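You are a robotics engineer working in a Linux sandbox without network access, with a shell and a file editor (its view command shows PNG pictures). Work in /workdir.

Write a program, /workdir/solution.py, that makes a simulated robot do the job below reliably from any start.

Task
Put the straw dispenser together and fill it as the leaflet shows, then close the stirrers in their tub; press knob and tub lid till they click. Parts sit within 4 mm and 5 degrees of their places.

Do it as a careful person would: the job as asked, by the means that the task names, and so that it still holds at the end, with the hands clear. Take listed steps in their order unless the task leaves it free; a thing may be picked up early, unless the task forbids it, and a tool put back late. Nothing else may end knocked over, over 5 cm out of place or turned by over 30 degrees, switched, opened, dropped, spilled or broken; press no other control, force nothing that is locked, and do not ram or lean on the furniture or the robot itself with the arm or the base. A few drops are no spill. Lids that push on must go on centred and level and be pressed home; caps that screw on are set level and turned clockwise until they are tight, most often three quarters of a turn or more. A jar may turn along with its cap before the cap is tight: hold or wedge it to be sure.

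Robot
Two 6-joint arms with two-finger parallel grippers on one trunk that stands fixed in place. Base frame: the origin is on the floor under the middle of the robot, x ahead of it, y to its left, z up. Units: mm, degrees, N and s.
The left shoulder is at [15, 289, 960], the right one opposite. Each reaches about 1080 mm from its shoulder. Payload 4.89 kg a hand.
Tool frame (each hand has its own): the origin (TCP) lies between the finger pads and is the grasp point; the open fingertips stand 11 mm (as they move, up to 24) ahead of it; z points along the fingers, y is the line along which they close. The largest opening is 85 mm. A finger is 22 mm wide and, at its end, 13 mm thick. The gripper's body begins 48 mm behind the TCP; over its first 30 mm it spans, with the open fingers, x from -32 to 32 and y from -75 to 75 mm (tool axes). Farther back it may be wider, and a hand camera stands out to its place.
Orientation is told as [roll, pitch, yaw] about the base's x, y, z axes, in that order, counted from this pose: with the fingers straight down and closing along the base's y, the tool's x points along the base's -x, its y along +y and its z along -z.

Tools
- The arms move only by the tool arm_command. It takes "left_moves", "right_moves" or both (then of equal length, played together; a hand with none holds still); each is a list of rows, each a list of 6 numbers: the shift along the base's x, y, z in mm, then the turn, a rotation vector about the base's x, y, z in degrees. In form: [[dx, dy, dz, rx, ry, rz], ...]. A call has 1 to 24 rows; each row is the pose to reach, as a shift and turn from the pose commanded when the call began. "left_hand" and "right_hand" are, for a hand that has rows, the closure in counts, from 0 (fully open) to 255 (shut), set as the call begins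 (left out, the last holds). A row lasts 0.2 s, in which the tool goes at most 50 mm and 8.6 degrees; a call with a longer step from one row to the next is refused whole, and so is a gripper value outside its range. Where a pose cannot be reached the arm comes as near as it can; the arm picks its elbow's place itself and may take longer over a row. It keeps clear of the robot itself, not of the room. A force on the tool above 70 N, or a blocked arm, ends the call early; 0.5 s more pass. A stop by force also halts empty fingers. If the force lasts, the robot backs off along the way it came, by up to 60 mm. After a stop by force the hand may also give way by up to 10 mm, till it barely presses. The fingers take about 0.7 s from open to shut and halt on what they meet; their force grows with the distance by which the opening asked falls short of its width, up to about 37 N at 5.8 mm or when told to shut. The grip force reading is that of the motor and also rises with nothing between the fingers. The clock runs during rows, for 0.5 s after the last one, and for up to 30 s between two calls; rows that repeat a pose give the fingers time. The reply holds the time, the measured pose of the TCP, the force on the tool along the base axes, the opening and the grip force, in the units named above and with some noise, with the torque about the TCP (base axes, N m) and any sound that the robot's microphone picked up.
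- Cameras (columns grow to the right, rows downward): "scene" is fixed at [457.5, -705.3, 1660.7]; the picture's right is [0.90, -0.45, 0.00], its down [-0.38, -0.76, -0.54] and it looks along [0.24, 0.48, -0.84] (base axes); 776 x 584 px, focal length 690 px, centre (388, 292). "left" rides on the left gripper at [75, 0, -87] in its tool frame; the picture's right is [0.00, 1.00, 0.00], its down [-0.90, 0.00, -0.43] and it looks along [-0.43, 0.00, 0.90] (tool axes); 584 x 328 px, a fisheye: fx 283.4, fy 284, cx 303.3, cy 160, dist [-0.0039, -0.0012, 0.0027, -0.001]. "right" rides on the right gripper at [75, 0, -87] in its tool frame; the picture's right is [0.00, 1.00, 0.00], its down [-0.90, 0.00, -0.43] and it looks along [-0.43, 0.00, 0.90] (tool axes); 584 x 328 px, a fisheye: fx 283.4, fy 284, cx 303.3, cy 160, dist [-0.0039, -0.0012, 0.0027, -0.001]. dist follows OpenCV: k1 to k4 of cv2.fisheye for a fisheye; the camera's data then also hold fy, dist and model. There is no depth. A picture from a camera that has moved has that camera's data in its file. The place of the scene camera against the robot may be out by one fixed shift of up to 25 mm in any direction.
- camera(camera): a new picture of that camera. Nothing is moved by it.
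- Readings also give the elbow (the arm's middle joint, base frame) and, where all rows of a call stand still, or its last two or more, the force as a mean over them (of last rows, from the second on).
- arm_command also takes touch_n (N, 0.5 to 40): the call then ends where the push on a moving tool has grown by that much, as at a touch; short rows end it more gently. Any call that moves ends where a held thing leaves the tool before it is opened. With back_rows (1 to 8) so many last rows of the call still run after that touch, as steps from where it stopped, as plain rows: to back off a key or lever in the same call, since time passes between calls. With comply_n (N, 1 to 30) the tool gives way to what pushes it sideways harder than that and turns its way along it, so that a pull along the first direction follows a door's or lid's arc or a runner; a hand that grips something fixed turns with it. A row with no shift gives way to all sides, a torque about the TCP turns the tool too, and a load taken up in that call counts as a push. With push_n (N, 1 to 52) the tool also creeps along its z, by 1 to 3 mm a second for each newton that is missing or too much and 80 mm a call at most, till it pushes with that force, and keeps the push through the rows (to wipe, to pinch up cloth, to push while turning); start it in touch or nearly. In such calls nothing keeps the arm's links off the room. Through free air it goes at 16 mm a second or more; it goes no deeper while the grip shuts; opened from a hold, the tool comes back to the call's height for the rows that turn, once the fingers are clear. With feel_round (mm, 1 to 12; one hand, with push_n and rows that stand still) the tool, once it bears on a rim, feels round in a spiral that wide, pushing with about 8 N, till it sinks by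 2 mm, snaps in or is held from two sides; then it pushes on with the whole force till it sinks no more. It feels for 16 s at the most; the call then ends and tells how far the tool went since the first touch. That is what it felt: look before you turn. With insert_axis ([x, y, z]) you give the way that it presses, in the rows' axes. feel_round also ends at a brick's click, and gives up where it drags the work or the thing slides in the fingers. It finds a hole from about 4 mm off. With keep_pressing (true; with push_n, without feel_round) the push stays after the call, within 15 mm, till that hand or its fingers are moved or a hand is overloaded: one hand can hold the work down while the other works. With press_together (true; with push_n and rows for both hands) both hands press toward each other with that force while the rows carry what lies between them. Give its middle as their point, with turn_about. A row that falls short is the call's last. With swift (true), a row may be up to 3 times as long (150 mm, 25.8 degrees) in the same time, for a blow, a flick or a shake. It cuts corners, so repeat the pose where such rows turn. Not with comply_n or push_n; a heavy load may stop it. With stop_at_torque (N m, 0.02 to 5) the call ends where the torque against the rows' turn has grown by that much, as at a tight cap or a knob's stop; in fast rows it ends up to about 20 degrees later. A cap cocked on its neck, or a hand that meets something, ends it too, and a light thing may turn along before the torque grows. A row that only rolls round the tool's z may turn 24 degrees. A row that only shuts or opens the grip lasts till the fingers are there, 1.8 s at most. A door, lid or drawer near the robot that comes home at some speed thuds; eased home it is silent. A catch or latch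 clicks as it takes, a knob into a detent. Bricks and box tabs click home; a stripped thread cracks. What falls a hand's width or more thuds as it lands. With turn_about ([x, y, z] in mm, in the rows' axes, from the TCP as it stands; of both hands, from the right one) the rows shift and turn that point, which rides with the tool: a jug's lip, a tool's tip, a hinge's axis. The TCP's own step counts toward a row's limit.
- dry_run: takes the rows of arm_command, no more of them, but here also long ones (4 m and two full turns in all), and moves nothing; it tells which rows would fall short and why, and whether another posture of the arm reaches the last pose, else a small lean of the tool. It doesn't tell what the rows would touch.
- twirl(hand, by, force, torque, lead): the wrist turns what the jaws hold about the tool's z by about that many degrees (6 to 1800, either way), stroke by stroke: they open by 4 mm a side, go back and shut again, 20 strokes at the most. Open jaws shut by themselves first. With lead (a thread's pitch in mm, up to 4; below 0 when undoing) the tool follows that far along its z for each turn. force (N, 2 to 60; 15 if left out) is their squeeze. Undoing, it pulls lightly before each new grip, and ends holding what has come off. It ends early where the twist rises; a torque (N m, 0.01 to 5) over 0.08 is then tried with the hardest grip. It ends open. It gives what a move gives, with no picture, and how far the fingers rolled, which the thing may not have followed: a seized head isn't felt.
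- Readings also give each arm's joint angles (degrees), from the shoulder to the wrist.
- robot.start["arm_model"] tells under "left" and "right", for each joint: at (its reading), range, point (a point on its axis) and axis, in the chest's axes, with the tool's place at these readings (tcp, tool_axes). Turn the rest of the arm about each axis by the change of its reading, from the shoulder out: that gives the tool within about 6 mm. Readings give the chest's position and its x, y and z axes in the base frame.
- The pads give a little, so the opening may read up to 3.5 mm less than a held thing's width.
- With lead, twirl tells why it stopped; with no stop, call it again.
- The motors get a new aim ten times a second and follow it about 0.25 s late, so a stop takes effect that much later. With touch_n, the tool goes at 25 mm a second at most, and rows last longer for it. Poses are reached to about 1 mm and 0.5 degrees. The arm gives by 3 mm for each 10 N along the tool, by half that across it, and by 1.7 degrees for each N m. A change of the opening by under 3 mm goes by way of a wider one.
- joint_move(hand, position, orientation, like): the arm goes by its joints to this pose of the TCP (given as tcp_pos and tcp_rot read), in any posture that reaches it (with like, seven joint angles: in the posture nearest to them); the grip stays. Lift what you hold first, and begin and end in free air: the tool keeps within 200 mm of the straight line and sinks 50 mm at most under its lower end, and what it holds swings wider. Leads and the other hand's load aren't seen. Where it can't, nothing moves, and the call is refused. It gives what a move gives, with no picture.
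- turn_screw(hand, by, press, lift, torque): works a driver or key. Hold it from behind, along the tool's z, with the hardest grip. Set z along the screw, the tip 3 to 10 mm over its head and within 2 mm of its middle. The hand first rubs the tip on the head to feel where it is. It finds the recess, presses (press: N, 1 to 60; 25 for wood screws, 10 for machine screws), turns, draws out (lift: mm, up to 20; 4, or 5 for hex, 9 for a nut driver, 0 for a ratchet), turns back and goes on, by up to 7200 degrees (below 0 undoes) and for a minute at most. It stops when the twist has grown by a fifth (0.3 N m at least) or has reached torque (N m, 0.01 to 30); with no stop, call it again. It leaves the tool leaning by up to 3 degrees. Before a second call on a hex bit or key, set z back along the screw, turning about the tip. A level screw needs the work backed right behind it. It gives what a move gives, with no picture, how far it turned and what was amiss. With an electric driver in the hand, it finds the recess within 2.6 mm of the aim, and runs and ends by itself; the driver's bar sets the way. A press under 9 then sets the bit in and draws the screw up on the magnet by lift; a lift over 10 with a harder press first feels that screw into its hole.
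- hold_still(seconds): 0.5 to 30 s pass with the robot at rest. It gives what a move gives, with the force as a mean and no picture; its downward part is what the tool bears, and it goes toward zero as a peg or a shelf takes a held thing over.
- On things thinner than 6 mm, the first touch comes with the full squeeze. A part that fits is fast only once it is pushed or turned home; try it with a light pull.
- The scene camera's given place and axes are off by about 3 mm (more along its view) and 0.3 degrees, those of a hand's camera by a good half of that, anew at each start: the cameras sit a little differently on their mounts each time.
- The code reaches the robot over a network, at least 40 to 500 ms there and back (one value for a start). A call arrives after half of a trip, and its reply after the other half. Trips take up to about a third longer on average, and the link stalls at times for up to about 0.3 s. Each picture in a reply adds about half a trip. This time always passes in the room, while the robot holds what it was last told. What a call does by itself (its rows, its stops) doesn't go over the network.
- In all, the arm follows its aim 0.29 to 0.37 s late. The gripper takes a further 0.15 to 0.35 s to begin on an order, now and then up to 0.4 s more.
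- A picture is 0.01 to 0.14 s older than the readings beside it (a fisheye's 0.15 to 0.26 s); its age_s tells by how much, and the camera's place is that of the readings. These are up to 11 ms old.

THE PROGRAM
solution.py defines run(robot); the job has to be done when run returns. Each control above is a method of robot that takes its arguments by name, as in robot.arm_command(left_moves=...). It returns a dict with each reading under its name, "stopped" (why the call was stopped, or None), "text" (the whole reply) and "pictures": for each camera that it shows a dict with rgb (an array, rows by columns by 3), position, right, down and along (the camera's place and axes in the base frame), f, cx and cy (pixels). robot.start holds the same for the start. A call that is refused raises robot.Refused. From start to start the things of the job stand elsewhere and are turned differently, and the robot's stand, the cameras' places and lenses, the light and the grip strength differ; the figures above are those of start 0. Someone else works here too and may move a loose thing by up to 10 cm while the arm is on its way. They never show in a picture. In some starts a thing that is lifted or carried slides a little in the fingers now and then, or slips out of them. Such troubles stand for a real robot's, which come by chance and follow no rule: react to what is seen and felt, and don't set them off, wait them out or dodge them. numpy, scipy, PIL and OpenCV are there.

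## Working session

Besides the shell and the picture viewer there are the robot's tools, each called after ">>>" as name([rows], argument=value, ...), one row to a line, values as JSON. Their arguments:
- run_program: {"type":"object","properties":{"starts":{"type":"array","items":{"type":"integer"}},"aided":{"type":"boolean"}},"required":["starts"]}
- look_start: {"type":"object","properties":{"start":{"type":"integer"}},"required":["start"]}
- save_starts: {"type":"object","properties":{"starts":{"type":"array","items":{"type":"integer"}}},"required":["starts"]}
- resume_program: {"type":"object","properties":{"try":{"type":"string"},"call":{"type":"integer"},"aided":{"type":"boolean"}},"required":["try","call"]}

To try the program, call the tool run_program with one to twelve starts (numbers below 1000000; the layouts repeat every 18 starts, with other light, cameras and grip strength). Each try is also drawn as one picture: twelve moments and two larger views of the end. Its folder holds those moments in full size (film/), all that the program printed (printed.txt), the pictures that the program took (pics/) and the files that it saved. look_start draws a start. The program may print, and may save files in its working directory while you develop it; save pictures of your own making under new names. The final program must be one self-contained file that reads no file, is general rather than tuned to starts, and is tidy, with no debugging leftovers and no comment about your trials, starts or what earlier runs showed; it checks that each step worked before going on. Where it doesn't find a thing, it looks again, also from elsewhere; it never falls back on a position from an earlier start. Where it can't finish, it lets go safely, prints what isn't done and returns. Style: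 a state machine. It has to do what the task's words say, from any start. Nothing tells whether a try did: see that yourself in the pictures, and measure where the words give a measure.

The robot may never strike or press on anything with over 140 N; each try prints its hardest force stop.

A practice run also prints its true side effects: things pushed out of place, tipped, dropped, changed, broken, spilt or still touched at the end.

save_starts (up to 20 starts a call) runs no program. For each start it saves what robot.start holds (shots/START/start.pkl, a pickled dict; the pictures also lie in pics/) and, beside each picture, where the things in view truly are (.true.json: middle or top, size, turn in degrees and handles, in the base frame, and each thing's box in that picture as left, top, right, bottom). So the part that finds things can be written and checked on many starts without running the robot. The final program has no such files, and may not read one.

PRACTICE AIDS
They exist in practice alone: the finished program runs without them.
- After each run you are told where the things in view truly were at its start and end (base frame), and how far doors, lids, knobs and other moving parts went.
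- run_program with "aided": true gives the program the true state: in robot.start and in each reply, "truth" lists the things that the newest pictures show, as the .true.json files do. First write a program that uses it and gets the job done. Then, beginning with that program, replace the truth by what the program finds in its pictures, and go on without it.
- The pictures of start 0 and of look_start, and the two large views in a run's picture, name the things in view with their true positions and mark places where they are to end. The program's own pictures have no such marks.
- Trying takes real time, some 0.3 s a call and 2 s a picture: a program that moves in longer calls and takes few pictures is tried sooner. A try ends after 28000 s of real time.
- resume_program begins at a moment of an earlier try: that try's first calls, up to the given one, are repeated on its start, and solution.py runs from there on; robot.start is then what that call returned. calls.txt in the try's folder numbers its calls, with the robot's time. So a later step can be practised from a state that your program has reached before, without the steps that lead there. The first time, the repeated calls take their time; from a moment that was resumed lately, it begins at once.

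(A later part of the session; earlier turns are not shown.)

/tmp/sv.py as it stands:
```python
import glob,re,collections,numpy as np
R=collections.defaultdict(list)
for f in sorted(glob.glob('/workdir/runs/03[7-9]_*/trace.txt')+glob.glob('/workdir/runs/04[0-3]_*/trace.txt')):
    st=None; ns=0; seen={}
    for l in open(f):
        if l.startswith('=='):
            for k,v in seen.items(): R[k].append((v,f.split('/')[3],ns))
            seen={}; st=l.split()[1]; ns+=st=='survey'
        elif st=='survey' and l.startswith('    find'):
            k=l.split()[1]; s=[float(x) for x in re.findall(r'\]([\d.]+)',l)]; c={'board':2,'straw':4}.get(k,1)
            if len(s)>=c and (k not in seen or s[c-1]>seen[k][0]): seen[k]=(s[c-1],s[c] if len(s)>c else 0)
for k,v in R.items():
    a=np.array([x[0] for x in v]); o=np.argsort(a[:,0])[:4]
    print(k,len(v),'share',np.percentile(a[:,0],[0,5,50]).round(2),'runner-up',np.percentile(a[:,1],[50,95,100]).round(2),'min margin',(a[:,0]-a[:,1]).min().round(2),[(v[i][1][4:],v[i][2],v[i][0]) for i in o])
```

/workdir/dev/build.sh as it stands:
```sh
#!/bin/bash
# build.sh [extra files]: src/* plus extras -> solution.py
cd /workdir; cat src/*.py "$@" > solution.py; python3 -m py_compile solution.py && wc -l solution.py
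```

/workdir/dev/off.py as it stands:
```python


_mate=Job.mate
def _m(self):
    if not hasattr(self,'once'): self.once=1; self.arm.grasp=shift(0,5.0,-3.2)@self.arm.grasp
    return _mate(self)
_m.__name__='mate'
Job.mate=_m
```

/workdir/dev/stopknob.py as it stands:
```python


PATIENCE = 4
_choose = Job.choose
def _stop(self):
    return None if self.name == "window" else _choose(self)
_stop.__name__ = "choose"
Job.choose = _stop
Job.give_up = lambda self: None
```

>>> resume_program(try="046_start3012", call=112, aided=true)

```text
start 3012: the program ran to its end; ended at 299 s after 13 calls; force stops 0; side effects: none; picture: runs/051_start3012/film.png
truly, at the start (base frame, mm): dispenser case middle [769.0, -20.0, 802.0], turned -92.0 degrees; jumbo straw middle [774.0, -353.0, 767.0], turned -179.0 degrees; jumbo straw middle [743.0, -354.0, 767.0], turned -179.0 degrees; jumbo straw middle [712.0, -354.0, 767.0], turned -179.0 degrees; jumbo straw middle [681.0, -355.0, 767.0], turned -179.0 degrees; straw trough middle [940.0, -403.0, 755.0], turned 62.0 degrees; grooved roller middle [817.0, -352.0, 766.0], turned 1.0 degrees; dispenser window middle [795.0, 306.0, 790.0], turned -89.0 degrees; dispenser cover middle [964.0, 306.0, 770.0], turned 171.0 degrees; slim stirrer tub middle [653.0, 429.0, 807.0], turned 38.0 degrees; stirrer bundle middle [685.0, 304.0, 805.0], turned -89.0 degrees; roller knob middle [635.0, -356.0, 765.0], turned 1.0 degrees; slim tub lid middle [631.0, 185.0, 752.0], turned -20.0 degrees; tub parts board middle [780.0, 306.0, 755.0], turned -89.0 degrees; straw parts board middle [766.0, -353.0, 753.0], turned -89.0 degrees
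truly, at the end (base frame, mm): dispenser case middle [769.0, -20.0, 802.0], turned -92.0 degrees; jumbo straw middle [772.0, -353.0, 767.0], turned -179.0 degrees; jumbo straw middle [741.0, -354.0, 767.0], turned -179.0 degrees; jumbo straw middle [710.0, -354.0, 767.0], turned -179.0 degrees; jumbo straw middle [679.0, -355.0, 767.0], turned -179.0 degrees; straw trough middle [738.0, -62.0, 756.0], turned 88.0 degrees; grooved roller middle [769.0, -69.0, 784.0], turned -1.0 degrees; dispenser window middle [795.0, 306.0, 790.0], turned -89.0 degrees; dispenser cover middle [964.0, 306.0, 770.0], turned 171.0 degrees; slim stirrer tub middle [653.0, 429.0, 807.0], turned 38.0 degrees; stirrer bundle middle [685.0, 304.0, 805.0], turned -89.0 degrees; roller knob middle [766.0, -195.0, 785.0], turned -1.0 degrees; slim tub lid middle [631.0, 185.0, 752.0], turned -20.0 degrees; straw parts board middle [763.0, -353.0, 753.0], turned -89.0 degrees; dispenser leaflet middle [1070.0, -41.0, 873.0], turned -90.0 degrees; tub parts board middle [780.0, 306.0, 755.0], turned -89.0 degrees
```

```bash
cd /workdir && grep -vE " r3 " runs/051_start3012/trace.txt | cut -c1-130
```

```text
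== carry knob n112 t272 cpu1
  113 t276 r16 [155.5 0.3 47.3|0.7 -0.1 -0.1] F[ 0.3 -1.3 -0.3] M[ 1 -2  2] o28.9 g22.1
== align knob n113 t276 cpu1
  114 pic right  T-inhand [ 2.4 -0.3  0.7] yaw 90 tilt 90
  115 t280 l17 [-35.7 -203.8 183.2|-0.1 -45.7 47.6] F[0.8 0.5 0.3] M[-1  0 -4] o85.1 g0.0
  116 pic left  T-inhand [ 2.4 -0.4  0.5] yaw 90 tilt 90
    refine@case_views case x2 d[1.0 -1.1 0.0|0.0 0.0 0.1] share 0.74 merit 196
    slid [-0.9 2.2 1.5|-0.2 0.7 0.3] watched True obs [-36.8 -202.6 183.2|-0.2 -45.7 47.5]
  122 t293 r14T [134.5 -0.7 45.3|0.1 0.0 0.1] F[ 1.4 -1.7  1.6] M[-6  3  2] o28.9 g22.4
== insert knob n122 t293 cpu4
  123 t295 r4T [130.3 -1.0 45.6|-0.0 -0.1 0.1] F[ 6.9 -2.6  3.5] M[-5  0  4] o28.9 g21.6 heard: snap
== release knob n123 t295 cpu4
  125 t299 r7 [141.3 2.3 108.8|-0.5 11.2 0.4] F[-0.3 -0.6 -0. ] M[4 0 1] o38.1 g0.0
== tick_off knob n125 t299 cpu4
```

```bash
cd /workdir && sed -i 's/shift(0,5.0,-3.2)/shift(0,0,-4.0)/' dev/off.py && dev/build.sh dev/trace.py dev/stopknob.py dev/off.py; (OMP_NUM_THREADS=1 nohup python3 dev/mock.py 3 > /tmp/mock3.txt 2>&1 &)
```

```text
2048 solution.py
```

>>> resume_program(try="046_start3012", call=112, aided=true)

```text
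start 3012: the program ran to its end; ended at 313 s after 21 calls; force stops 0; side effects: none; picture: runs/052_start3012/film.png
truly, at the start (base frame, mm): dispenser case middle [769.0, -20.0, 802.0], turned -92.0 degrees; jumbo straw middle [774.0, -353.0, 767.0], turned -179.0 degrees; jumbo straw middle [743.0, -354.0, 767.0], turned -179.0 degrees; jumbo straw middle [712.0, -354.0, 767.0], turned -179.0 degrees; jumbo straw middle [681.0, -355.0, 767.0], turned -179.0 degrees; straw trough middle [940.0, -403.0, 755.0], turned 62.0 degrees; grooved roller middle [817.0, -352.0, 766.0], turned 1.0 degrees; dispenser window middle [795.0, 306.0, 790.0], turned -89.0 degrees; dispenser cover middle [964.0, 306.0, 770.0], turned 171.0 degrees; slim stirrer tub middle [653.0, 429.0, 807.0], turned 38.0 degrees; stirrer bundle middle [685.0, 304.0, 805.0], turned -89.0 degrees; roller knob middle [635.0, -356.0, 765.0], turned 1.0 degrees; slim tub lid middle [631.0, 185.0, 752.0], turned -20.0 degrees; tub parts board middle [780.0, 306.0, 755.0], turned -89.0 degrees; straw parts board middle [766.0, -353.0, 753.0], turned -89.0 degrees
truly, at the end (base frame, mm): dispenser case middle [769.0, -20.0, 802.0], turned -92.0 degrees; jumbo straw middle [772.0, -353.0, 767.0], turned -179.0 degrees; jumbo straw middle [741.0, -354.0, 767.0], turned -179.0 degrees; jumbo straw middle [710.0, -354.0, 767.0], turned -179.0 degrees; jumbo straw middle [679.0, -355.0, 767.0], turned -179.0 degrees; straw trough middle [738.0, -62.0, 756.0], turned 88.0 degrees; grooved roller middle [769.0, -69.0, 784.0], turned -2.0 degrees; dispenser window middle [795.0, 306.0, 790.0], turned -89.0 degrees; dispenser cover middle [964.0, 306.0, 770.0], turned 171.0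 degrees; slim stirrer tub middle [653.0, 429.0, 807.0], turned 38.0 degrees; stirrer bundle middle [685.0, 304.0, 805.0], turned -89.0 degrees; roller knob middle [765.0, -195.0, 785.0], turned -2.0 degrees; slim tub lid middle [631.0, 185.0, 752.0], turned -20.0 degrees; straw parts board middle [763.0, -353.0, 753.0], turned -89.0 degrees; dispenser leaflet middle [1070.0, -41.0, 873.0], turned -90.0 degrees; tub parts board middle [780.0, 306.0, 755.0], turned -89.0 degrees
```

```bash
cd /workdir && grep -vE " r3 " runs/052_start3012/trace.txt | cut -c1-130; cat /tmp/mock3.txt | tail
```

```text
== carry knob n112 t272 cpu1
  113 t276 r16 [155.4 0.2 47.7|0.7 0.0 0.1] F[ 0.3 -1.3 -0.3] M[ 1 -2  2] o28.9 g22.1
== align knob n113 t276 cpu1
  114 pic right  T-inhand [ 2.4 -0.2  0.3] yaw 90 tilt 90
  115 t280 l17 [-35.6 -204.1 183.5|0.1 -45.8 47.2] F[0.8 0.5 0.3] M[-1  0 -4] o85.1 g0.0
  116 pic left  T-inhand [ 2.3 -0.2  1.2] yaw 90 tilt 90
    refine@case_views case x2 d[0.8 -1.0 0.0|0.0 0.0 0.1] share 0.73 merit 190
    slid [-0.6 1.3 0.9|-0.1 0.1 0.2] watched True obs [-37.0 -202.9 183.6|0.1 -45.8 47.0]
  121 t291 r14T [143.8 -0.4 45.5|0.1 -0.1 0.1] F[ 0.8  0.2 -0.6] M[ 2 -1  0] o28.9 g22.1 stopped in row 9 (right hand): the force 
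  124 t296 r14T [144.1 1.0 43.2|0.1 -0.1 0.1] F[1.4 0.4 0.2] M[ 1 -5  0] o28.9 g21.6 stopped in row 9 (right hand): the force on t
  127 t301 r14T [144.0 1.4 44.3|0.1 -0.3 -0.3] F[ 2.   0.1 -1.1] M[-3 -2  0] o28.9 g21.7 stopped in row 8 (right hand): the force 
  130 t307 r14T [134.4 1.4 46.6|-0.2 0.0 0.2] F[0.7 0.  0.3] M[1 1 1] o28.9 g21.2
== insert knob n130 t307 cpu5
  131 t309 r4T [130.5 0.2 45.9|-0.1 -0.2 0.1] F[5.  1.  0.4] M[-1 -4 -2] o28.9 g21.5 heard: snap
== release knob n131 t309 cpu5
  133 t313 r7 [143.1 0.9 108.8|-0.2 11.8 0.2] F[ 0.7 -0.6  0.8] M[ 0  3 -2] o38.4 g0.1
== tick_off knob n133 t313 cpu5
The dispenser is put together and filled, and the stirrer tub is closed.
start 3 cpu 62 == finish end n329 t601 cpu64 unwatched 0
```

```bash
cd /workdir && export OMP_NUM_THREADS=1 && (timeout 200 python3 dev/mock.py 7 catch:knob 2>&1 | uniq -c | tail -5 | cut -c1-150 &  timeout 200 python3 dev/mock.py 12 late:knob 2>&1 | uniq -c | tail -5 | cut -c1-150; wait); dev/build.sh; awk 'length>120' solution.py; python3 -m pyflakes solution.py 2>/dev/null; sed -n 1,40p solution.py; diff /tmp/final_c.py solution.py
```

```text
      1 The dispenser is put together and filled, and the stirrer tub is closed.
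      1 start 7 cpu 49 == finish end n308 t564 cpu49 unwatched 0
      1 knob, carry: the right arm was stopped: the held thing left the tool
      1 The dispenser is put together and filled, and the stirrer tub is closed.
      1 start 12 cpu 50 == finish end n344 t607 cpu50 unwatched 0
1940 solution.py
"""Put the straw dispenser together, fill it, and close the stirrers in their tub.

Things are found by fitting their outlines to the pictures of the hand cameras. The class Job, at the end, is the state
machine: survey, arrange, then for each part choose, locate, pick, carry, align, insert, release and check. Some parts
need a further state (thread, centre, press, hand_over); after any trouble, recover decides how to go on.
"""
import collections
import copy
import functools
import itertools
import re

import cv2
import numpy as np
from scipy import fft, optimize
from scipy.spatial.transform import Rotation

TABLE = 740.0
BOARD = 748.0
X, Y, Z = np.eye(3)


class Trouble(Exception):
    """A step did not go as it should; the state machine decides what follows."""


# ---------------------------------------------------------------- poses (4 x 4, mm and degrees)

def shift(x=0.0, y=0.0, z=0.0):
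    T = np.eye(4)
    T[:3, 3] = x, y, z
    return T


def turn(x=0.0, y=0.0, z=0.0):
    T = np.eye(4)
    T[:3, :3] = cv2.Rodrigues(np.radians([float(x), float(y), float(z)]))[0]
    return T


495d494
<         self.certainty = np.diag(1 / np.array([2, 2, 3.5, 0.25, 0.25, 0.25]) ** 2)
605a605
> MOUNT_PLAY = (2, 2, 3.5, 0.25, 0.25, 0.25)
608c608
< def refine(shape, guess, views, play, blockers=(), reaches=CLOSE, pivot=np.eye(4), start=None, calibrate=False):
---
> def refine(shape, guess, views, play, blockers=(), reaches=CLOSE, pivot=np.eye(4), start=None, lens=None):
610,616c610,611
<     pivot, may be off. With calibrate, the mounts of the cameras are fitted along with it."""
<     lenses = list({id(view.lens): view.lens for view in views}.values()) if calibrate else []
<     mounts = [lens.mount.copy() for lens in lenses]
<     prior = np.zeros((6 + 6 * len(lenses),) * 2)
<     prior[:6, :6] = np.diag(1 / np.maximum(play, 1e-3) ** 2)
<     for k, lens in enumerate(lenses, 1):
<         prior[6 * k:6 * k + 6, 6 * k:6 * k + 6] = lens.certainty
---
>     pivot, may be off. Given the lens that took the views, its mount is fitted along with the pose."""
>     prior = np.diag(1 / np.maximum(np.r_[play, MOUNT_PLAY if lens else ()], 1e-3) ** 2)
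619,621c614,615
<         errors = [step_between(np.eye(4), inv(guess @ pivot) @ T @ pivot)]
<         errors += [lens.mount - mount for lens, mount in zip(lenses, mounts)]
<         information, pull, agreeing, count = prior.copy(), -prior @ np.concatenate(errors), 0, 0
---
>         error = np.r_[step_between(np.eye(4), inv(guess @ pivot) @ T @ pivot), lens.mount if lens else ()]
>         information, pull, agreeing, count = prior.copy(), -prior @ error, 0, 0
627,628c621,623
<             jacobian = np.hstack([view.leverage(rows, T @ pivot)]
<                                  + [-view.leverage(rows, view.frame) * (lens is view.lens) for lens in lenses])
---
>             jacobian = view.leverage(rows, T @ pivot)
>             if lens:
>                 jacobian = np.c_[jacobian, -view.leverage(rows, view.frame)]
637,641c632,633
<         for k, lens in enumerate(lenses, 1):
<             lens.mount = lens.mount + change[6 * k:6 * k + 6]
<     covariance = np.linalg.inv(information)
<     for k, lens in enumerate(lenses, 1):
<         lens.certainty = np.linalg.inv(covariance[6 * k:6 * k + 6, 6 * k:6 * k + 6])
---
>         if lens:
>             lens.mount = lens.mount + change[6:]
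644a637,648
> def calibrate(lens, shape, guess, views, blockers):
>     """Fit a shape and the mount of the camera that saw it. Edges that run side by side can be taken for each other,
>     so the fit is begun from several mounts."""
>     fits = []
>     for x, y in itertools.product((0, -2.5, 2.5), repeat=2):
>         lens.mount = np.array([x, y, 0, 0, 0, 0.0])
>         start = refine(shape, guess, views, shape.play, blockers, ROUGH[:3]).pose
>         fits.append((refine(shape, start, views, shape.play, blockers, PATIENT[2:], lens=lens), lens.mount))
>     fit, lens.mount = max(fits, key=lambda pair: pair[0].merit)
>     return fit
> 
> 
1099,1100c1103,1105
<     def view(self, arm, point, yaw, height, aside=0.0):
<         """A picture of a point, taken with the TCP about that high over it and the picture's width across yaw."""
---
>     def view(self, arm, point, yaw, height, aside=0.0, strict=False):
>         """A picture of a point, taken with the TCP about that high over it and the picture's width across yaw.
>         Unless strict, it may as well be taken from the opposite side."""
1110,1111c1115,1116
<                 cost = 2 * tilt + higher + 80 * abs(np.sin(np.radians(extra))) + 0.2 * np.abs(q - arm.joints).max()
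<                 options.append((cost, T))
---
>                 askew = abs(extra) if strict else 80 * abs(np.sin(np.radians(extra)))
>                 options.append((2 * tilt + higher + askew + 0.2 * np.abs(q - arm.joints).max(), T))
1214c1219
<                  shift(132, 0, 46), (24, 0, 0), push=8, nudge=1, loosen=8, rest=shift(131.5, 0, 45), clicks=True),
---
>                  shift(132, 0, 45.3), (24, 0, 0), push=8, nudge=1, loosen=8, rest=shift(131.5, 0, 45), clicks=True),
1419a1425,1426
> SPOTS = [turn(x=angle) @ shift(z=-radius) @ turn(x=-angle)      # where the knob feels for its axle
>          for radius, pitch in ((0, 360), (1.8, 60), (3.4, 36)) for angle in range(0, 360, pitch)]
1577,1581c1584,1591
<         views = [cell.view(arm, place(case, np.array([x, 0, 70.0])), heading(case) + yaw, 130)
<                  for x, yaw in ((-90, 90), (40, 90), (-30, 0))]
<         self.confirm("case", views, refine(shape, case, views, shape.play, cell.blockers("case"), ROUGH))
<         cell.poses["case"] = refine(shape, cell.poses["case"], views, shape.play, cell.blockers("case"), PATIENT,
<                                     calibrate=arm.side not in self.calibrated).pose
---
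>         views = [cell.view(arm, place(case, np.array([x, 0, 70.0])), heading(case) + yaw, 130, strict=True)
>                  for x, yaw in ((-90, 90), (-30, 0), (40, -90), (-30, 180))]
>         blockers = cell.blockers("case")
>         self.confirm("case", views[:2], refine(shape, case, views[:2], shape.play, blockers, ROUGH))
>         if arm.side in self.calibrated:
>             cell.poses["case"] = refine(shape, cell.poses["case"], views, shape.play, blockers, PATIENT).pose
>         else:
>             cell.poses["case"] = calibrate(arm.lens, shape, cell.poses["case"], views, blockers).pose
1718a1729,1730
>         if self.name == "knob":
>             return self.mate
1719a1732,1745
> 
>     def mate(self):
>         """Feel for the end of the axle with the knob's bore, ever farther from where it should be."""
>         arm = self.arm
>         self.way_out = [self.aim(back=1)]
>         for spot in SPOTS:
>             arm.settle(self.aim(offset=spot @ shift(19)))
>             short = arm.feel(self.aim(offset=spot @ shift(2)), 5, 1.5)
>             if not self.holding():
>                 raise Astray("it has left the fingers")
>             if short < 3 or self.latched:
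>                 arm.grasp = spot @ arm.grasp
>                 return self.insert
>         raise Misheld("its bore does not find the axle")
```

```bash
cd /workdir && sed -i 's/need a further state (thread, centre, press, hand_over); after any trouble, recover decides how to go on./need a further state (centre, thread, mate, press, hand_over); after any trouble, recover decides how to go on./' src/10_geom.py && dev/build.sh && awk 'length>120' solution.py; cp solution.py /tmp/final_d.py; rm -rf /tmp/src_053; cp -r src /tmp/src_053; df -h /workdir | tail -1
```

```text
1940 solution.py
/dev/vda        252G  8.6G   73G  11% /
```

>>> run_program(starts=[4000,4001,4002,4003,4004,4005,4006,4007,4008,4009,4010,4011])

```text
start 4000: the program ran to its end; ended at 917 s after 332 calls; force stops 0; side effects: none; picture: runs/053_start4000/film.png
truly, at the start (base frame, mm): dispenser case middle [620.0, -68.0, 802.0], turned -173.0 degrees; jumbo straw middle [639.0, -456.0, 767.0], turned 179.0 degrees; jumbo straw middle [608.0, -455.0, 767.0], turned 179.0 degrees; jumbo straw middle [577.0, -455.0, 767.0], turned 179.0 degrees; jumbo straw middle [546.0, -454.0, 767.0], turned 179.0 degrees; straw trough middle [825.0, -518.0, 754.0], turned -160.0 degrees; grooved roller middle [681.0, -457.0, 766.0], turned -1.0 degrees; dispenser window middle [640.0, 205.0, 790.0], turned -90.0 degrees; dispenser cover middle [787.0, 230.0, 771.0], turned 128.0 degrees; slim stirrer tub middle [470.0, 311.0, 807.0], turned -160.0 degrees; stirrer bundle middle [530.0, 205.0, 805.0], turned -90.0 degrees; roller knob middle [499.0, -453.0, 765.0], turned -1.0 degrees; slim tub lid middle [462.0, 137.0, 753.0], turned 111.0 degrees; tub parts board middle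 [625.0, 205.0, 755.0], turned -90.0 degrees; straw parts board middle [630.0, -456.0, 753.0], turned -91.0 degrees
truly, at the end (base frame, mm): dispenser case middle [620.0, -68.0, 802.0], turned -173.0 degrees; straw trough middle [574.0, -44.0, 756.0], turned 7.0 degrees; dispenser cover middle [580.0, -88.0, 877.0], turned -173.0 degrees; slim stirrer tub middle [752.0, -66.0, 807.0], turned 179.0 degrees; stirrer bundle middle [752.0, -65.0, 809.0], turned -105.0 degrees; roller knob middle [447.0, -91.0, 785.0], turned -83.0 degrees; slim tub lid middle [752.0, -66.0, 865.0], turned 122.0 degrees; straw parts board middle [630.0, -456.0, 753.0], turned -91.0 degrees; fresh cartridge middle [690.0, 668.0, 825.0], turned -90.0 degrees; scrap tray middle [685.0, 460.0, 755.0], turned -90.0 degrees; filter hood middle [690.0, 705.0, 839.0], turned -90.0 degrees; fresh cartridge middle [690.0, 742.0, 825.0], turned -90.0 degrees; water filter middle [685.0, 684.0, 828.0], turned -90.0 degrees; tub parts board middle [625.0, 205.0, 755.0], turned -90.0 degrees
The dispenser is put together and filled, and the stirrer tub is closed.

start 4001: the program ran to its end; ended at 919 s after 373 calls; force stops 0; side effects: none; picture: runs/053_start4001/film.png
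truly, at the start (base frame, mm): dispenser case middle [715.0, -124.0, 802.0], turned -164.0 degrees; jumbo straw middle [717.0, -437.0, 767.0], turned 177.0 degrees; jumbo straw middle [686.0, -435.0, 767.0], turned 177.0 degrees; jumbo straw middle [655.0, -433.0, 767.0], turned 177.0 degrees; jumbo straw middle [624.0, -432.0, 767.0], turned 177.0 degrees; straw trough middle [927.0, -408.0, 754.0], turned 170.0 degrees; grooved roller middle [759.0, -439.0, 766.0], turned -3.0 degrees; dispenser window middle [741.0, 200.0, 790.0], turned -89.0 degrees; dispenser cover middle [905.0, 236.0, 768.0], turned -90.0 degrees; slim stirrer tub middle [605.0, 322.0, 807.0], turned -53.0 degrees; stirrer bundle middle [631.0, 198.0, 805.0], turned -89.0 degrees; roller knob middle [577.0, -429.0, 765.0], turned -3.0 degrees; slim tub lid middle [557.0, 56.0, 750.0], turned -57.0 degrees; tub parts board middle [726.0, 200.0, 755.0], turned -89.0 degrees; straw parts board middle [708.0, -436.0, 753.0], turned -93.0 degrees
truly, at the end (base frame, mm): dispenser case middle [715.0, -124.0, 802.0], turned -164.0 degrees; jumbo straw middle [672.0, -126.0, 801.0], turned -74.0 degrees; jumbo straw middle [680.0, -157.0, 805.0], turned 106.0 degrees; jumbo straw middle [679.0, -149.0, 800.0], turned -74.0 degrees; jumbo straw middle [675.0, -139.0, 794.0], turned -74.0 degrees; straw trough middle [666.0, -107.0, 756.0], turned -164.0 degrees; grooved roller middle [669.0, -138.0, 784.0], turned 106.0 degrees; dispenser window middle [669.0, -120.0, 822.0], turned -164.0 degrees; dispenser cover middle [678.0, -151.0, 877.0], turned -164.0 degrees; slim stirrer tub middle [844.0, -98.0, 807.0], turned -95.0 degrees; stirrer bundle middle [843.0, -104.0, 809.0], turned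 -101.0 degrees; roller knob middle [548.0, -174.0, 785.0], turned -73.0 degrees; slim tub lid middle [844.0, -98.0, 865.0], turned -70.0 degrees; straw parts board middle [708.0, -436.0, 753.0], turned -93.0 degrees; fresh cartridge middle [790.0, 668.0, 825.0], turned -90.0 degrees; scrap tray middle [785.0, 460.0, 755.0], turned -90.0 degrees
roller, carry: the right arm was stopped: stopped in row 7 (right hand): the held thing left the tool; the commanded pose is now the measured one
The dispenser is put together and filled, and the stirrer tub is closed.

start 4002: the program ran to its end; ended at 861 s after 332 calls; force stops 0; side effects: none; picture: runs/053_start4002/film.png
truly, at the start (base frame, mm): dispenser case middle [769.0, -20.0, 802.0], turned -92.0 degrees; jumbo straw middle [774.0, -353.0, 767.0], turned -179.0 degrees; jumbo straw middle [743.0, -354.0, 767.0], turned -179.0 degrees; jumbo straw middle [712.0, -354.0, 767.0], turned -179.0 degrees; jumbo straw middle [681.0, -355.0, 767.0], turned -179.0 degrees; straw trough middle [940.0, -403.0, 755.0], turned 62.0 degrees; grooved roller middle [817.0, -352.0, 766.0], turned 1.0 degrees; dispenser window middle [795.0, 306.0, 790.0], turned -89.0 degrees; dispenser cover middle [964.0, 306.0, 770.0], turned 171.0 degrees; slim stirrer tub middle [653.0, 429.0, 807.0], turned 38.0 degrees; stirrer bundle middle [685.0, 304.0, 805.0], turned -89.0 degrees; roller knob middle [635.0, -356.0, 765.0], turned 1.0 degrees; slim tub lid middle [631.0, 185.0, 752.0], turned -20.0 degrees; straw parts board middle [766.0, -353.0, 753.0], turned -89.0 degrees
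truly, at the end (base frame, mm): dispenser case middle [769.0, -20.0, 802.0], turned -92.0 degrees; jumbo straw middle [758.0, -62.0, 801.0], turned -3.0 degrees; jumbo straw middle [782.0, -64.0, 800.0], turned -2.0 degrees; straw trough middle [738.0, -62.0, 756.0], turned 88.0 degrees; grooved roller middle [769.0, -69.0, 784.0], turned 178.0 degrees; dispenser window middle [752.0, -64.0, 822.0], turned -92.0 degrees; dispenser cover middle [783.0, -64.0, 877.0], turned 89.0 degrees; slim stirrer tub middle [786.0, 111.0, 807.0], turned 6.0 degrees; stirrer bundle middle [786.0, 109.0, 809.0], turned -86.0 degrees; roller knob middle [765.0, -195.0, 785.0], turned -2.0 degrees; slim tub lid middle [786.0, 111.0, 865.0], turned 10.0 degrees; straw parts board middle [766.0, -353.0, 753.0], turned -89.0 degrees
The dispenser is put together and filled, and the stirrer tub is closed.

start 4003: the program ran to its end; ended at 876 s after 336 calls; force stops 0; side effects: none; picture: runs/053_start4003/film.png
truly, at the start (base frame, mm): dispenser case middle [723.0, -173.0, 802.0], turned -28.0 degrees; jumbo straw middle [740.0, -489.0, 767.0], turned -177.0 degrees; jumbo straw middle [709.0, -490.0, 767.0], turned -177.0 degrees; jumbo straw middle [678.0, -492.0, 767.0], turned -177.0 degrees; jumbo straw middle [647.0, -493.0, 767.0], turned -177.0 degrees; straw trough middle [922.0, -541.0, 755.0], turned 45.0 degrees; grooved roller middle [782.0, -487.0, 766.0], turned 3.0 degrees; dispenser window middle [740.0, 155.0, 790.0], turned -90.0 degrees; dispenser cover middle [830.0, 155.0, 771.0], turned -90.0 degrees; slim stirrer tub middle [574.0, 284.0, 807.0], turned 101.0 degrees; stirrer bundle middle [630.0, 155.0, 805.0], turned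 -90.0 degrees; roller knob middle [600.0, -495.0, 765.0], turned 3.0 degrees; slim tub lid middle [559.0, 133.0, 753.0], turned -27.0 degrees; tub parts board middle [725.0, 155.0, 755.0], turned -90.0 degrees; straw parts board middle [731.0, -489.0, 753.0], turned -87.0 degrees
truly, at the end (base frame, mm): dispenser case middle [723.0, -173.0, 802.0], turned -28.0 degrees; jumbo straw middle [757.0, -202.0, 801.0], turned -118.0 degrees; jumbo straw middle [764.0, -191.0, 795.0], turned 61.0 degrees; jumbo straw middle [771.0, -174.0, 805.0], turned -118.0 degrees; jumbo straw middle [767.0, -181.0, 800.0], turned 62.0 degrees; straw trough middle [747.0, -220.0, 756.0], turned 152.0 degrees; grooved roller middle [766.0, -195.0, 784.0], turned -118.0 degrees; dispenser window middle [753.0, -208.0, 822.0], turned -28.0 degrees; dispenser cover middle [769.0, -181.0, 877.0], turned -28.0 degrees; slim stirrer tub middle [614.0, -101.0, 807.0], turned 74.0 degrees; stirrer bundle middle [615.0, -98.0, 809.0], turned -113.0 degrees; roller knob middle [878.0, -254.0, 785.0], turned 62.0 degrees; slim tub lid middle [614.0, -101.0, 865.0], turned -54.0 degrees; straw parts board middle [731.0, -489.0, 753.0], turned -87.0 degrees; filter hood middle [790.0, 655.0, 839.0], turned -90.0 degrees; scrap tray middle [785.0, 410.0, 755.0], turned -90.0 degrees
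The dispenser is put together and filled, and the stirrer tub is closed.

start 4004: the program ran to its end; ended at 856 s after 364 calls; force stops 0; side effects: none; picture: runs/053_start4004/film.png
truly, at the start (base frame, mm): dispenser case middle [667.0, 9.0, 802.0], turned -15.0 degrees; jumbo straw middle [691.0, -323.0, 767.0], turned 179.0 degrees; jumbo straw middle [660.0, -322.0, 767.0], turned 179.0 degrees; jumbo straw middle [629.0, -322.0, 767.0], turned 179.0 degrees; jumbo straw middle [598.0, -321.0, 767.0], turned 179.0 degrees; straw trough middle [873.0, -379.0, 754.0], turned 108.0 degrees; grooved roller middle [734.0, -324.0, 766.0], turned -1.0 degrees; dispenser window middle [682.0, 310.0, 790.0], turned -87.0 degrees; dispenser cover middle [836.0, 337.0, 770.0], turned 27.0 degrees; slim stirrer tub middle [591.0, 404.0, 807.0], turned -35.0 degrees; stirrer bundle middle [572.0, 305.0, 805.0], turned -87.0 degrees; roller knob middle [552.0, -320.0, 765.0], turned -1.0 degrees; slim tub lid middle [523.0, 216.0, 754.0], turned -52.0 degrees; straw parts board middle [683.0, -323.0, 753.0], turned -91.0 degrees; tub parts board middle [667.0, 309.0, 755.0], turned -87.0 degrees; scrap tray middle [735.0, 560.0, 755.0], turned -90.0 degrees
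truly, at the end (base frame, mm): dispenser case middle [643.0, -6.0, 802.0], turned -92.0 degrees; jumbo straw middle [632.0, -49.0, 801.0], turned 178.0 degrees; jumbo straw middle [640.0, -48.0, 795.0], turned -1.0 degrees; straw trough middle [612.0, -48.0, 756.0], turned -92.0 degrees; grooved roller middle [643.0, -55.0, 784.0], turned -1.0 degrees; dispenser window middle [625.0, -49.0, 822.0], turned -92.0 degrees; dispenser cover middle [658.0, -49.0, 877.0], turned -92.0 degrees; slim stirrer tub middle [660.0, 124.0, 807.0], turned -66.0 degrees; stirrer bundle middle [660.0, 123.0, 809.0], turned -118.0 degrees; roller knob middle [639.0, -182.0, 785.0], turned -1.0 degrees; slim tub lid middle [660.0, 124.0, 865.0], turned -53.0 degrees; tub parts board middle [667.0, 309.0, 755.0], turned -87.0 degrees; straw parts board middle [683.0, -323.0, 753.0], turned -91.0 degrees; scrap tray middle [735.0, 560.0, 755.0], turned -90.0 degrees
The dispenser is put together and filled, and the stirrer tub is closed.

start 4005: the program ran to its end; ended at 827 s after 342 calls; force stops 0; side effects: none; picture: runs/053_start4005/film.png
truly, at the start (base frame, mm): dispenser case middle [758.0, 26.0, 802.0], turned -89.0 degrees; jumbo straw middle [784.0, -295.0, 767.0], turned -180.0 degrees; jumbo straw middle [753.0, -295.0, 767.0], turned -180.0 degrees; jumbo straw middle [722.0, -295.0, 767.0], turned -180.0 degrees; jumbo straw middle [691.0, -295.0, 767.0], turned -180.0 degrees; straw trough middle [979.0, -284.0, 754.0], turned 39.0 degrees; grooved roller middle [826.0, -295.0, 766.0], turned 0.0 degrees; dispenser window middle [790.0, 346.0, 790.0], turned -90.0 degrees; dispenser cover middle [952.0, 406.0, 770.0], turned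 -173.0 degrees; slim stirrer tub middle [707.0, 275.0, 807.0], turned 31.0 degrees; stirrer bundle middle [680.0, 346.0, 805.0], turned -90.0 degrees; roller knob middle [644.0, -295.0, 765.0], turned 0.0 degrees; slim tub lid middle [617.0, 330.0, 754.0], turned -110.0 degrees; tub parts board middle [775.0, 346.0, 755.0], turned -90.0 degrees
truly, at the end (base frame, mm): dispenser case middle [758.0, 26.0, 802.0], turned -89.0 degrees; jumbo straw middle [749.0, -17.0, 802.0], turned -179.0 degrees; straw trough middle [729.0, -19.0, 756.0], turned 91.0 degrees; grooved roller middle [759.0, -23.0, 784.0], turned -179.0 degrees; dispenser window middle [743.0, -18.0, 822.0], turned -89.0 degrees; dispenser cover middle [775.0, -17.0, 877.0], turned 91.0 degrees; slim stirrer tub middle [769.0, 156.0, 807.0], turned 33.0 degrees; stirrer bundle middle [767.0, 154.0, 809.0], turned -114.0 degrees; roller knob middle [762.0, -149.0, 785.0], turned 1.0 degrees; slim tub lid middle [769.0, 156.0, 865.0], turned -109.0 degrees
The dispenser is put together and filled, and the stirrer tub is closed.

start 4006: the program ran to its end; ended at 809 s after 331 calls; force stops 0; side effects: none; picture: runs/053_start4006/film.png
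truly, at the start (base frame, mm): dispenser case middle [738.0, -18.0, 802.0], turned -90.0 degrees; jumbo straw middle [791.0, -339.0, 767.0], turned -179.0 degrees; jumbo straw middle [760.0, -339.0, 767.0], turned -179.0 degrees; jumbo straw middle [729.0, -340.0, 767.0], turned -179.0 degrees; jumbo straw middle [698.0, -340.0, 767.0], turned -179.0 degrees; straw trough middle [988.0, -366.0, 754.0], turned 137.0 degrees; grooved roller middle [833.0, -338.0, 766.0], turned 1.0 degrees; dispenser window middle [792.0, 308.0, 790.0], turned -90.0 degrees; dispenser cover middle [947.0, 334.0, 769.0], turned 82.0 degrees; slim stirrer tub middle [726.0, 417.0, 807.0], turned -59.0 degrees; stirrer bundle middle [682.0, 308.0, 805.0], turned -90.0 degrees; roller knob middle [651.0, -341.0, 765.0], turned 1.0 degrees; slim tub lid middle [602.0, 383.0, 751.0], turned -93.0 degrees; tub parts board middle [777.0, 308.0, 755.0], turned -90.0 degrees; straw parts board middle [782.0, -339.0, 753.0], turned -89.0 degrees
truly, at the end (base frame, mm): dispenser case middle [738.0, -18.0, 802.0], turned -90.0 degrees; jumbo straw middle [728.0, -60.0, 802.0], turned -2.0 degrees; jumbo straw middle [760.0, -62.0, 805.0], turned 180.0 degrees; jumbo straw middle [752.0, -59.0, 800.0], turned 0.0 degrees; straw trough middle [708.0, -60.0, 756.0], turned 90.0 degrees; grooved roller middle [739.0, -66.0, 784.0], turned 0.0 degrees; dispenser window middle [722.0, -61.0, 822.0], turned -90.0 degrees; dispenser cover middle [753.0, -61.0, 877.0], turned 90.0 degrees; slim stirrer tub middle [750.0, 113.0, 807.0], turned -91.0 degrees; stirrer bundle middle [750.0, 113.0, 809.0], turned -116.0 degrees; roller knob middle [739.0, -192.0, 785.0], turned 0.0 degrees; slim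 tub lid middle [750.0, 113.0, 865.0], turned -163.0 degrees
The dispenser is put together and filled, and the stirrer tub is closed.

start 4007: the program ran to its end; ended at 961 s after 388 calls; force stops 0; side effects: none; picture: runs/053_start4007/film.png
truly, at the start (base frame, mm): dispenser case middle [617.0, -97.0, 802.0], turned 34.0 degrees; jumbo straw middle [617.0, -402.0, 767.0], turned -178.0 degrees; jumbo straw middle [586.0, -403.0, 767.0], turned -178.0 degrees; jumbo straw middle [555.0, -405.0, 767.0], turned -178.0 degrees; jumbo straw middle [524.0, -406.0, 767.0], turned -178.0 degrees; straw trough middle [817.0, -437.0, 754.0], turned 30.0 degrees; grooved roller middle [660.0, -401.0, 766.0], turned 2.0 degrees; dispenser window middle [621.0, 254.0, 790.0], turned -87.0 degrees; dispenser cover middle [711.0, 259.0, 771.0], turned -87.0 degrees; slim stirrer tub middle [483.0, 360.0, 807.0], turned -122.0 degrees; stirrer bundle middle [511.0, 249.0, 805.0], turned -87.0 degrees; roller knob middle [477.0, -407.0, 765.0], turned 2.0 degrees; slim tub lid middle [516.0, 161.0, 754.0], turned -87.0 degrees; tub parts board middle [606.0, 253.0, 755.0], turned -87.0 degrees; straw parts board middle [608.0, -403.0, 753.0], turned -88.0 degrees; dispenser leaflet middle [910.0, -11.0, 873.0], turned -88.0 degrees
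truly, at the end (base frame, mm): dispenser case middle [515.0, -78.0, 802.0], turned -77.0 degrees; jumbo straw middle [515.0, -121.0, 801.0], turned 12.0 degrees; jumbo straw middle [546.0, -114.0, 805.0], turned -167.0 degrees; jumbo straw middle [537.0, -115.0, 800.0], turned 12.0 degrees; straw trough middle [495.0, -127.0, 756.0], turned 103.0 degrees; grooved roller middle [527.0, -125.0, 784.0], turned -167.0 degrees; dispenser window middle [509.0, -124.0, 822.0], turned -77.0 degrees; dispenser cover middle [539.0, -117.0, 877.0], turned -77.0 degrees; slim stirrer tub middle [499.0, 53.0, 807.0], turned -168.0 degrees; stirrer bundle middle [498.0, 52.0, 809.0], turned -103.0 degrees; roller knob middle [554.0, -248.0, 785.0], turned 13.0 degrees; slim tub lid middle [499.0, 53.0, 865.0], turned -103.0 degrees; straw parts board middle [609.0, -403.0, 753.0], turned -88.0 degrees; scrap tray middle [685.0, 510.0, 755.0], turned -90.0 degrees; tub parts board middle [606.0, 254.0, 755.0], turned -87.0 degrees
knob, pick: it is not where it was
The dispenser is put together and filled, and the stirrer tub is closed.

start 4008: the program ran to its end; ended at 943 s after 377 calls; force stops 0; side effects: none; picture: runs/053_start4008/film.png
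truly, at the start (base frame, mm): dispenser case middle [762.0, -21.0, 802.0], turned -98.0 degrees; jumbo straw middle [723.0, -355.0, 767.0], turned 179.0 degrees; jumbo straw middle [692.0, -355.0, 767.0], turned 179.0 degrees; jumbo straw middle [661.0, -355.0, 767.0], turned 179.0 degrees; jumbo straw middle [630.0, -354.0, 767.0], turned 179.0 degrees; straw trough middle [912.0, -310.0, 754.0], turned 175.0 degrees; grooved roller middle [766.0, -356.0, 766.0], turned -1.0 degrees; dispenser window middle [740.0, 305.0, 790.0], turned -90.0 degrees; dispenser cover middle [830.0, 305.0, 771.0], turned -90.0 degrees; slim stirrer tub middle [692.0, 408.0, 807.0], turned 77.0 degrees; stirrer bundle middle [630.0, 305.0, 805.0], turned -90.0 degrees; roller knob middle [584.0, -354.0, 765.0], turned 0.0 degrees; slim tub lid middle [604.0, 238.0, 754.0], turned -13.0 degrees; tub parts board middle [725.0, 305.0, 755.0], turned -90.0 degrees; straw parts board middle [715.0, -355.0, 753.0], turned -91.0 degrees; scrap tray middle [785.0, 560.0, 755.0], turned -90.0 degrees
truly, at the end (base frame, mm): dispenser case middle [763.0, -21.0, 802.0], turned -98.0 degrees; jumbo straw middle [747.0, -63.0, 802.0], turned 172.0 degrees; jumbo straw middle [770.0, -65.0, 800.0], turned -8.0 degrees; jumbo straw middle [764.0, -64.0, 792.0], turned -8.0 degrees; straw trough middle [727.0, -58.0, 756.0], turned -98.0 degrees; grooved roller middle [756.0, -69.0, 785.0], turned 172.0 degrees; dispenser window middle [741.0, -61.0, 822.0], turned -98.0 degrees; dispenser cover middle [773.0, -66.0, 877.0], turned -98.0 degrees; slim stirrer tub middle [794.0, 107.0, 807.0], turned 40.0 degrees; stirrer bundle middle [792.0, 105.0, 809.0], turned -92.0 degrees; roller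 knob middle [740.0, -194.0, 785.0], turned -8.0 degrees; slim tub lid middle [794.0, 107.0, 865.0], turned -20.0 degrees; straw parts board middle [716.0, -355.0, 753.0], turned -91.0 degrees; tub parts board middle [725.0, 305.0, 755.0], turned -90.0 degrees; scrap tray middle [785.0, 560.0, 755.0], turned -90.0 degrees
roller, carry: the right arm was stopped: stopped in row 10 (right hand): the held thing left the tool; the commanded pose is now the measured one
The dispenser is put together and filled, and the stirrer tub is closed.

start 4009: the program ran to its end; ended at 849 s after 335 calls; force stops 0; side effects: none; picture: runs/053_start4009/film.png
truly, at the start (base frame, mm): dispenser case middle [594.0, -75.0, 802.0], turned -54.0 degrees; jumbo straw middle [634.0, -395.0, 767.0], turned -180.0 degrees; jumbo straw middle [603.0, -395.0, 767.0], turned -180.0 degrees; jumbo straw middle [572.0, -395.0, 767.0], turned -180.0 degrees; jumbo straw middle [541.0, -395.0, 767.0], turned -180.0 degrees; straw trough middle [747.0, -395.0, 756.0], turned -90.0 degrees; grooved roller middle [676.0, -395.0, 766.0], turned 0.0 degrees; dispenser window middle [640.0, 255.0, 790.0], turned -90.0 degrees; dispenser cover middle [734.0, 239.0, 771.0], turned 81.0 degrees; slim stirrer tub middle [551.0, 358.0, 807.0], turned 158.0 degrees; stirrer bundle middle [530.0, 255.0, 805.0], turned -90.0 degrees; roller knob middle [494.0, -395.0, 765.0], turned 0.0 degrees; slim tub lid middle [530.0, 167.0, 754.0], turned -90.0 degrees; tub parts board middle [625.0, 255.0, 755.0], turned -90.0 degrees; straw parts board middle [625.0, -395.0, 753.0], turned -90.0 degrees; dispenser leaflet middle [919.0, -24.0, 873.0], turned -91.0 degrees
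truly, at the end (base frame, mm): dispenser case middle [594.0, -75.0, 802.0], turned -54.0 degrees; jumbo straw middle [610.0, -115.0, 801.0], turned -144.0 degrees; jumbo straw middle [621.0, -108.0, 795.0], turned 36.0 degrees; jumbo straw middle [636.0, -96.0, 805.0], turned -144.0 degrees; jumbo straw middle [630.0, -102.0, 800.0], turned 37.0 degrees; straw trough middle [595.0, -128.0, 756.0], turned 126.0 degrees; grooved roller middle [623.0, -114.0, 784.0], turned -144.0 degrees; dispenser window middle [607.0, -121.0, 822.0], turned -54.0 degrees; dispenser cover middle [632.0, -101.0, 877.0], turned 127.0 degrees; slim stirrer tub middle [527.0, 38.0, 807.0], turned 138.0 degrees; stirrer bundle middle [527.0, 39.0, 809.0], turned -116.0 degrees; roller knob middle [698.0, -216.0, 785.0], turned 36.0 degrees; slim tub lid middle [527.0, 38.0, 865.0], turned -49.0 degrees; straw parts board middle [625.0, -395.0, 753.0], turned -90.0 degrees; scrap tray middle [685.0, 510.0, 755.0], turned -90.0 degrees; fresh cartridge middle [690.0, 718.0, 825.0], turned -90.0 degrees
The dispenser is put together and filled, and the stirrer tub is closed.

start 4010: the program ran to its end; ended at 957 s after 363 calls; force stops 0; side effects: none; picture: runs/053_start4010/film.png
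truly, at the start (base frame, mm): dispenser case middle [717.0, 7.0, 802.0], turned 156.0 degrees; jumbo straw middle [725.0, -323.0, 767.0], turned -179.0 degrees; jumbo straw middle [694.0, -323.0, 767.0], turned -179.0 degrees; jumbo straw middle [663.0, -324.0, 767.0], turned -179.0 degrees; jumbo straw middle [632.0, -325.0, 767.0], turned -179.0 degrees; straw trough middle [839.0, -260.0, 756.0], turned -94.0 degrees; grooved roller middle [767.0, -322.0, 766.0], turned 1.0 degrees; dispenser window middle [740.0, 305.0, 790.0], turned -90.0 degrees; dispenser cover middle [893.0, 377.0, 771.0], turned 180.0 degrees; slim stirrer tub middle [666.0, 406.0, 807.0], turned -117.0 degrees; stirrer bundle middle [630.0, 305.0, 805.0], turned -90.0 degrees; roller knob middle [585.0, -326.0, 765.0], turned 1.0 degrees; slim tub lid middle [559.0, 250.0, 753.0], turned 46.0 degrees; tub parts board middle [725.0, 305.0, 755.0], turned -90.0 degrees; straw parts board middle [716.0, -323.0, 753.0], turned -89.0 degrees; scrap tray middle [785.0, 560.0, 755.0], turned -90.0 degrees
truly, at the end (base frame, mm): dispenser case middle [690.0, -13.0, 802.0], turned -129.0 degrees; jumbo straw middle [655.0, -41.0, 802.0], turned -39.0 degrees; jumbo straw middle [665.0, -49.0, 794.0], turned -39.0 degrees; straw trough middle [640.0, -26.0, 756.0], turned 51.0 degrees; grooved roller middle [660.0, -51.0, 784.0], turned 141.0 degrees; dispenser window middle [649.0, -37.0, 822.0], turned -129.0 degrees; dispenser cover middle [674.0, -56.0, 877.0], turned -129.0 degrees; slim stirrer tub middle [782.0, 81.0, 807.0], turned -155.0 degrees; stirrer bundle middle [783.0, 78.0, 809.0], turned -103.0 degrees; roller knob middle [580.0, -149.0, 785.0], turned -39.0 degrees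; slim tub lid middle [782.0, 81.0, 865.0], turned 68.0 degrees; straw parts board middle [718.0, -323.0, 753.0], turned -89.0 degrees; tub parts board middle [725.0, 305.0, 755.0], turned -90.0 degrees; scrap tray middle [785.0, 560.0, 755.0], turned -90.0 degrees
The dispenser is put together and filled, and the stirrer tub is closed.

start 4011: the program ran to its end; ended at 837 s after 339 calls; force stops 0; side effects: none; picture: runs/053_start4011/film.png
truly, at the start (base frame, mm): dispenser case middle [691.0, -69.0, 802.0], turned -84.0 degrees; jumbo straw middle [634.0, -395.0, 767.0], turned -180.0 degrees; jumbo straw middle [603.0, -395.0, 767.0], turned -180.0 degrees; jumbo straw middle [572.0, -395.0, 767.0], turned -180.0 degrees; jumbo straw middle [541.0, -395.0, 767.0], turned -180.0 degrees; straw trough middle [844.0, -396.0, 754.0], turned 18.0 degrees; grooved roller middle [676.0, -395.0, 766.0], turned 0.0 degrees; dispenser window middle [640.0, 255.0, 790.0], turned -90.0 degrees; dispenser cover middle [730.0, 255.0, 771.0], turned -90.0 degrees; slim stirrer tub middle [508.0, 357.0, 807.0], turned -32.0 degrees; stirrer bundle middle [530.0, 255.0, 805.0], turned -90.0 degrees; roller knob middle [494.0, -395.0, 765.0], turned 0.0 degrees; slim tub lid middle [450.0, 163.0, 751.0], turned -89.0 degrees; tub parts board middle [625.0, 255.0, 755.0], turned -90.0 degrees; straw parts board middle [625.0, -395.0, 753.0], turned -90.0 degrees; dispenser leaflet middle [905.0, -57.0, 873.0], turned -89.0 degrees
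truly, at the end (base frame, mm): dispenser case middle [691.0, -69.0, 802.0], turned -84.0 degrees; jumbo straw middle [686.0, -115.0, 801.0], turned 6.0 degrees; jumbo straw middle [718.0, -110.0, 805.0], turned -173.0 degrees; jumbo straw middle [710.0, -111.0, 800.0], turned 6.0 degrees; jumbo straw middle [699.0, -110.0, 795.0], turned 7.0 degrees; straw trough middle [666.0, -115.0, 756.0], turned 96.0 degrees; grooved roller middle [698.0, -117.0, 784.0], turned -174.0 degrees; dispenser window middle [679.0, -113.0, 822.0], turned -84.0 degrees; dispenser cover middle [711.0, -111.0, 877.0], turned -84.0 degrees; slim stirrer tub middle [690.0, 63.0, 807.0], turned -56.0 degrees; stirrer bundle middle [690.0, 63.0, 809.0], turned -110.0 degrees; roller knob middle [712.0, -242.0, 785.0], turned 7.0 degrees; slim tub lid middle [690.0, 63.0, 865.0], turned -110.0 degrees; straw parts board middle [626.0, -395.0, 753.0], turned -90.0 degrees; scrap tray middle [685.0, 510.0, 755.0], turned -90.0 degrees; fresh cartridge middle [690.0, 718.0, 825.0], turned -90.0 degrees
The dispenser is put together and filled, and the stirrer tub is closed.
```

```bash
cd /workdir && cat dev/endpos.py && python3 dev/endpos.py <<'EOF'
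4000 620 -68 -173 574 -44 nan nan nan nan 580 -88 752 -66 447 -91
4001 715 -124 -164 666 -107 669 -138 669 -120 678 -151 844 -98 548 -174
4002 769 -20 -92 738 -62 769 -69 752 -64 783 -64 786 111 765 -195
4003 723 -173 -28 747 -220 766 -195 753 -208 769 -181 614 -101 878 -254
4004 643 -6 -92 612 -48 643 -55 625 -49 658 -49 660 124 639 -182
4005 758 26 -89 729 -19 759 -23 743 -18 775 -17 769 156 762 -149
4006 738 -18 -90 708 -60 739 -66 722 -61 753 -61 750 113 739 -192
4007 515 -78 -77 495 -127 527 -125 509 -124 539 -117 499 53 554 -248
4008 763 -21 -98 727 -58 756 -69 741 -61 773 -66 794 107 740 -194
4009 594 -75 -54 595 -128 623 -114 607 -121 632 -101 527 38 698 -216
4010 690 -13 -129 640 -26 660 -51 649 -37 674 -56 782 81 580 -149
4011 691 -69 -84 666 -115 698 -117 679 -113 711 -111 690 63 712 -242
EOF
python3 - <<'EOF'
from PIL import Image
im=Image.open('/workdir/runs/053_start4000/film.png'); print(im.size)
EOF
ls runs/053_start4000/film
```

```text
import numpy as np,sys
# rows: start, case x y yaw, then x y of trough roller window cover tub knob
REST=dict(trough=(0,-30.5),roller=(6,0),window=(0,-17.6),cover=(0,13.5),tub=(-173,13),knob=(131.5,0))
for l in sys.stdin:
    v=[float(x) for x in l.split()]
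    if not v: continue
    a=np.radians(v[3]); R=np.array([[np.cos(a),-np.sin(a)],[np.sin(a),np.cos(a)]]); o=np.array(v[1:3])-R@[-43.75,-0.7]
    print(int(v[0]),*['%s %+.1f %+.1f'%(k,*(R.T@(np.array(v[4+2*i:6+2*i])-o)-r)) for i,(k,r) in enumerate(REST.items())],sep=' | ')
4000 | trough -1.0 +0.4 | roller +nan +nan | window +nan +nan | cover -1.6 +0.8 | tub -2.0 +0.4 | knob -0.7 +1.0
4001 | trough -1.3 -0.0 | roller -1.7 +0.1 | window -0.6 +0.4 | cover -0.7 +1.6 | tub -1.9 -3.1 | knob -0.9 +1.3
4002 | trough -0.7 +0.3 | roller -0.8 +1.0 | window +0.8 +1.4 | cover -0.3 +1.3 | tub -2.3 -1.3 | knob -0.2 +1.4
4003 | trough -0.5 -0.4 | roller -1.5 +0.1 | window -0.8 +0.1 | cover +0.6 +0.3 | tub -0.8 -1.3 | knob -0.4 +0.5
4004 | trough -0.7 +0.3 | roller -0.8 +1.0 | window -0.1 +0.4 | cover -1.3 +2.3 | tub -1.3 -1.2 | knob +0.8 +1.4
4005 | trough +0.7 +0.0 | roller -0.7 -0.6 | window -0.0 +1.1 | cover -0.5 +2.0 | tub -0.5 -0.4 | knob -0.2 +0.2
4006 | trough -1.8 -0.2 | roller -1.8 +0.3 | window -0.8 +0.9 | cover -0.7 +0.8 | tub -1.8 -1.7 | knob -1.2 +0.3
4007 | trough -0.5 -0.7 | roller -1.3 +0.4 | window -0.3 +0.7 | cover -0.4 +0.4 | tub -2.0 +0.2 | knob -0.8 -0.9
4008 | trough -2.1 -0.7 | roller -1.2 -1.0 | window -1.1 +0.7 | cover -0.6 +2.0 | tub -1.8 -0.8 | knob -0.7 +0.6
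4009 | trough -0.3 -0.5 | roller -1.2 -0.2 | window +1.1 +0.4 | cover -0.4 +1.3 | tub -1.6 -1.5 | knob -0.0 +0.6
4010 | trough -2.2 -0.9 | roller -1.3 -0.1 | window +0.7 +0.1 | cover -0.3 +0.4 | tub -1.7 -1.4 | knob -0.3 -0.6
4011 | trough -0.6 +0.1 | roller -1.3 +1.2 | window -1.2 +0.4 | cover +0.1 +1.3 | tub -2.1 -0.9 | knob -1.0 +2.1
(1280, 1000)
00_0s.png
01_28s.png
02_87s.png
03_135s.png
04_191s.png
05_242s.png
06_310s.png
07_389s.png
08_489s.png
09_615s.png
10_768s.png
11_917s.png
```

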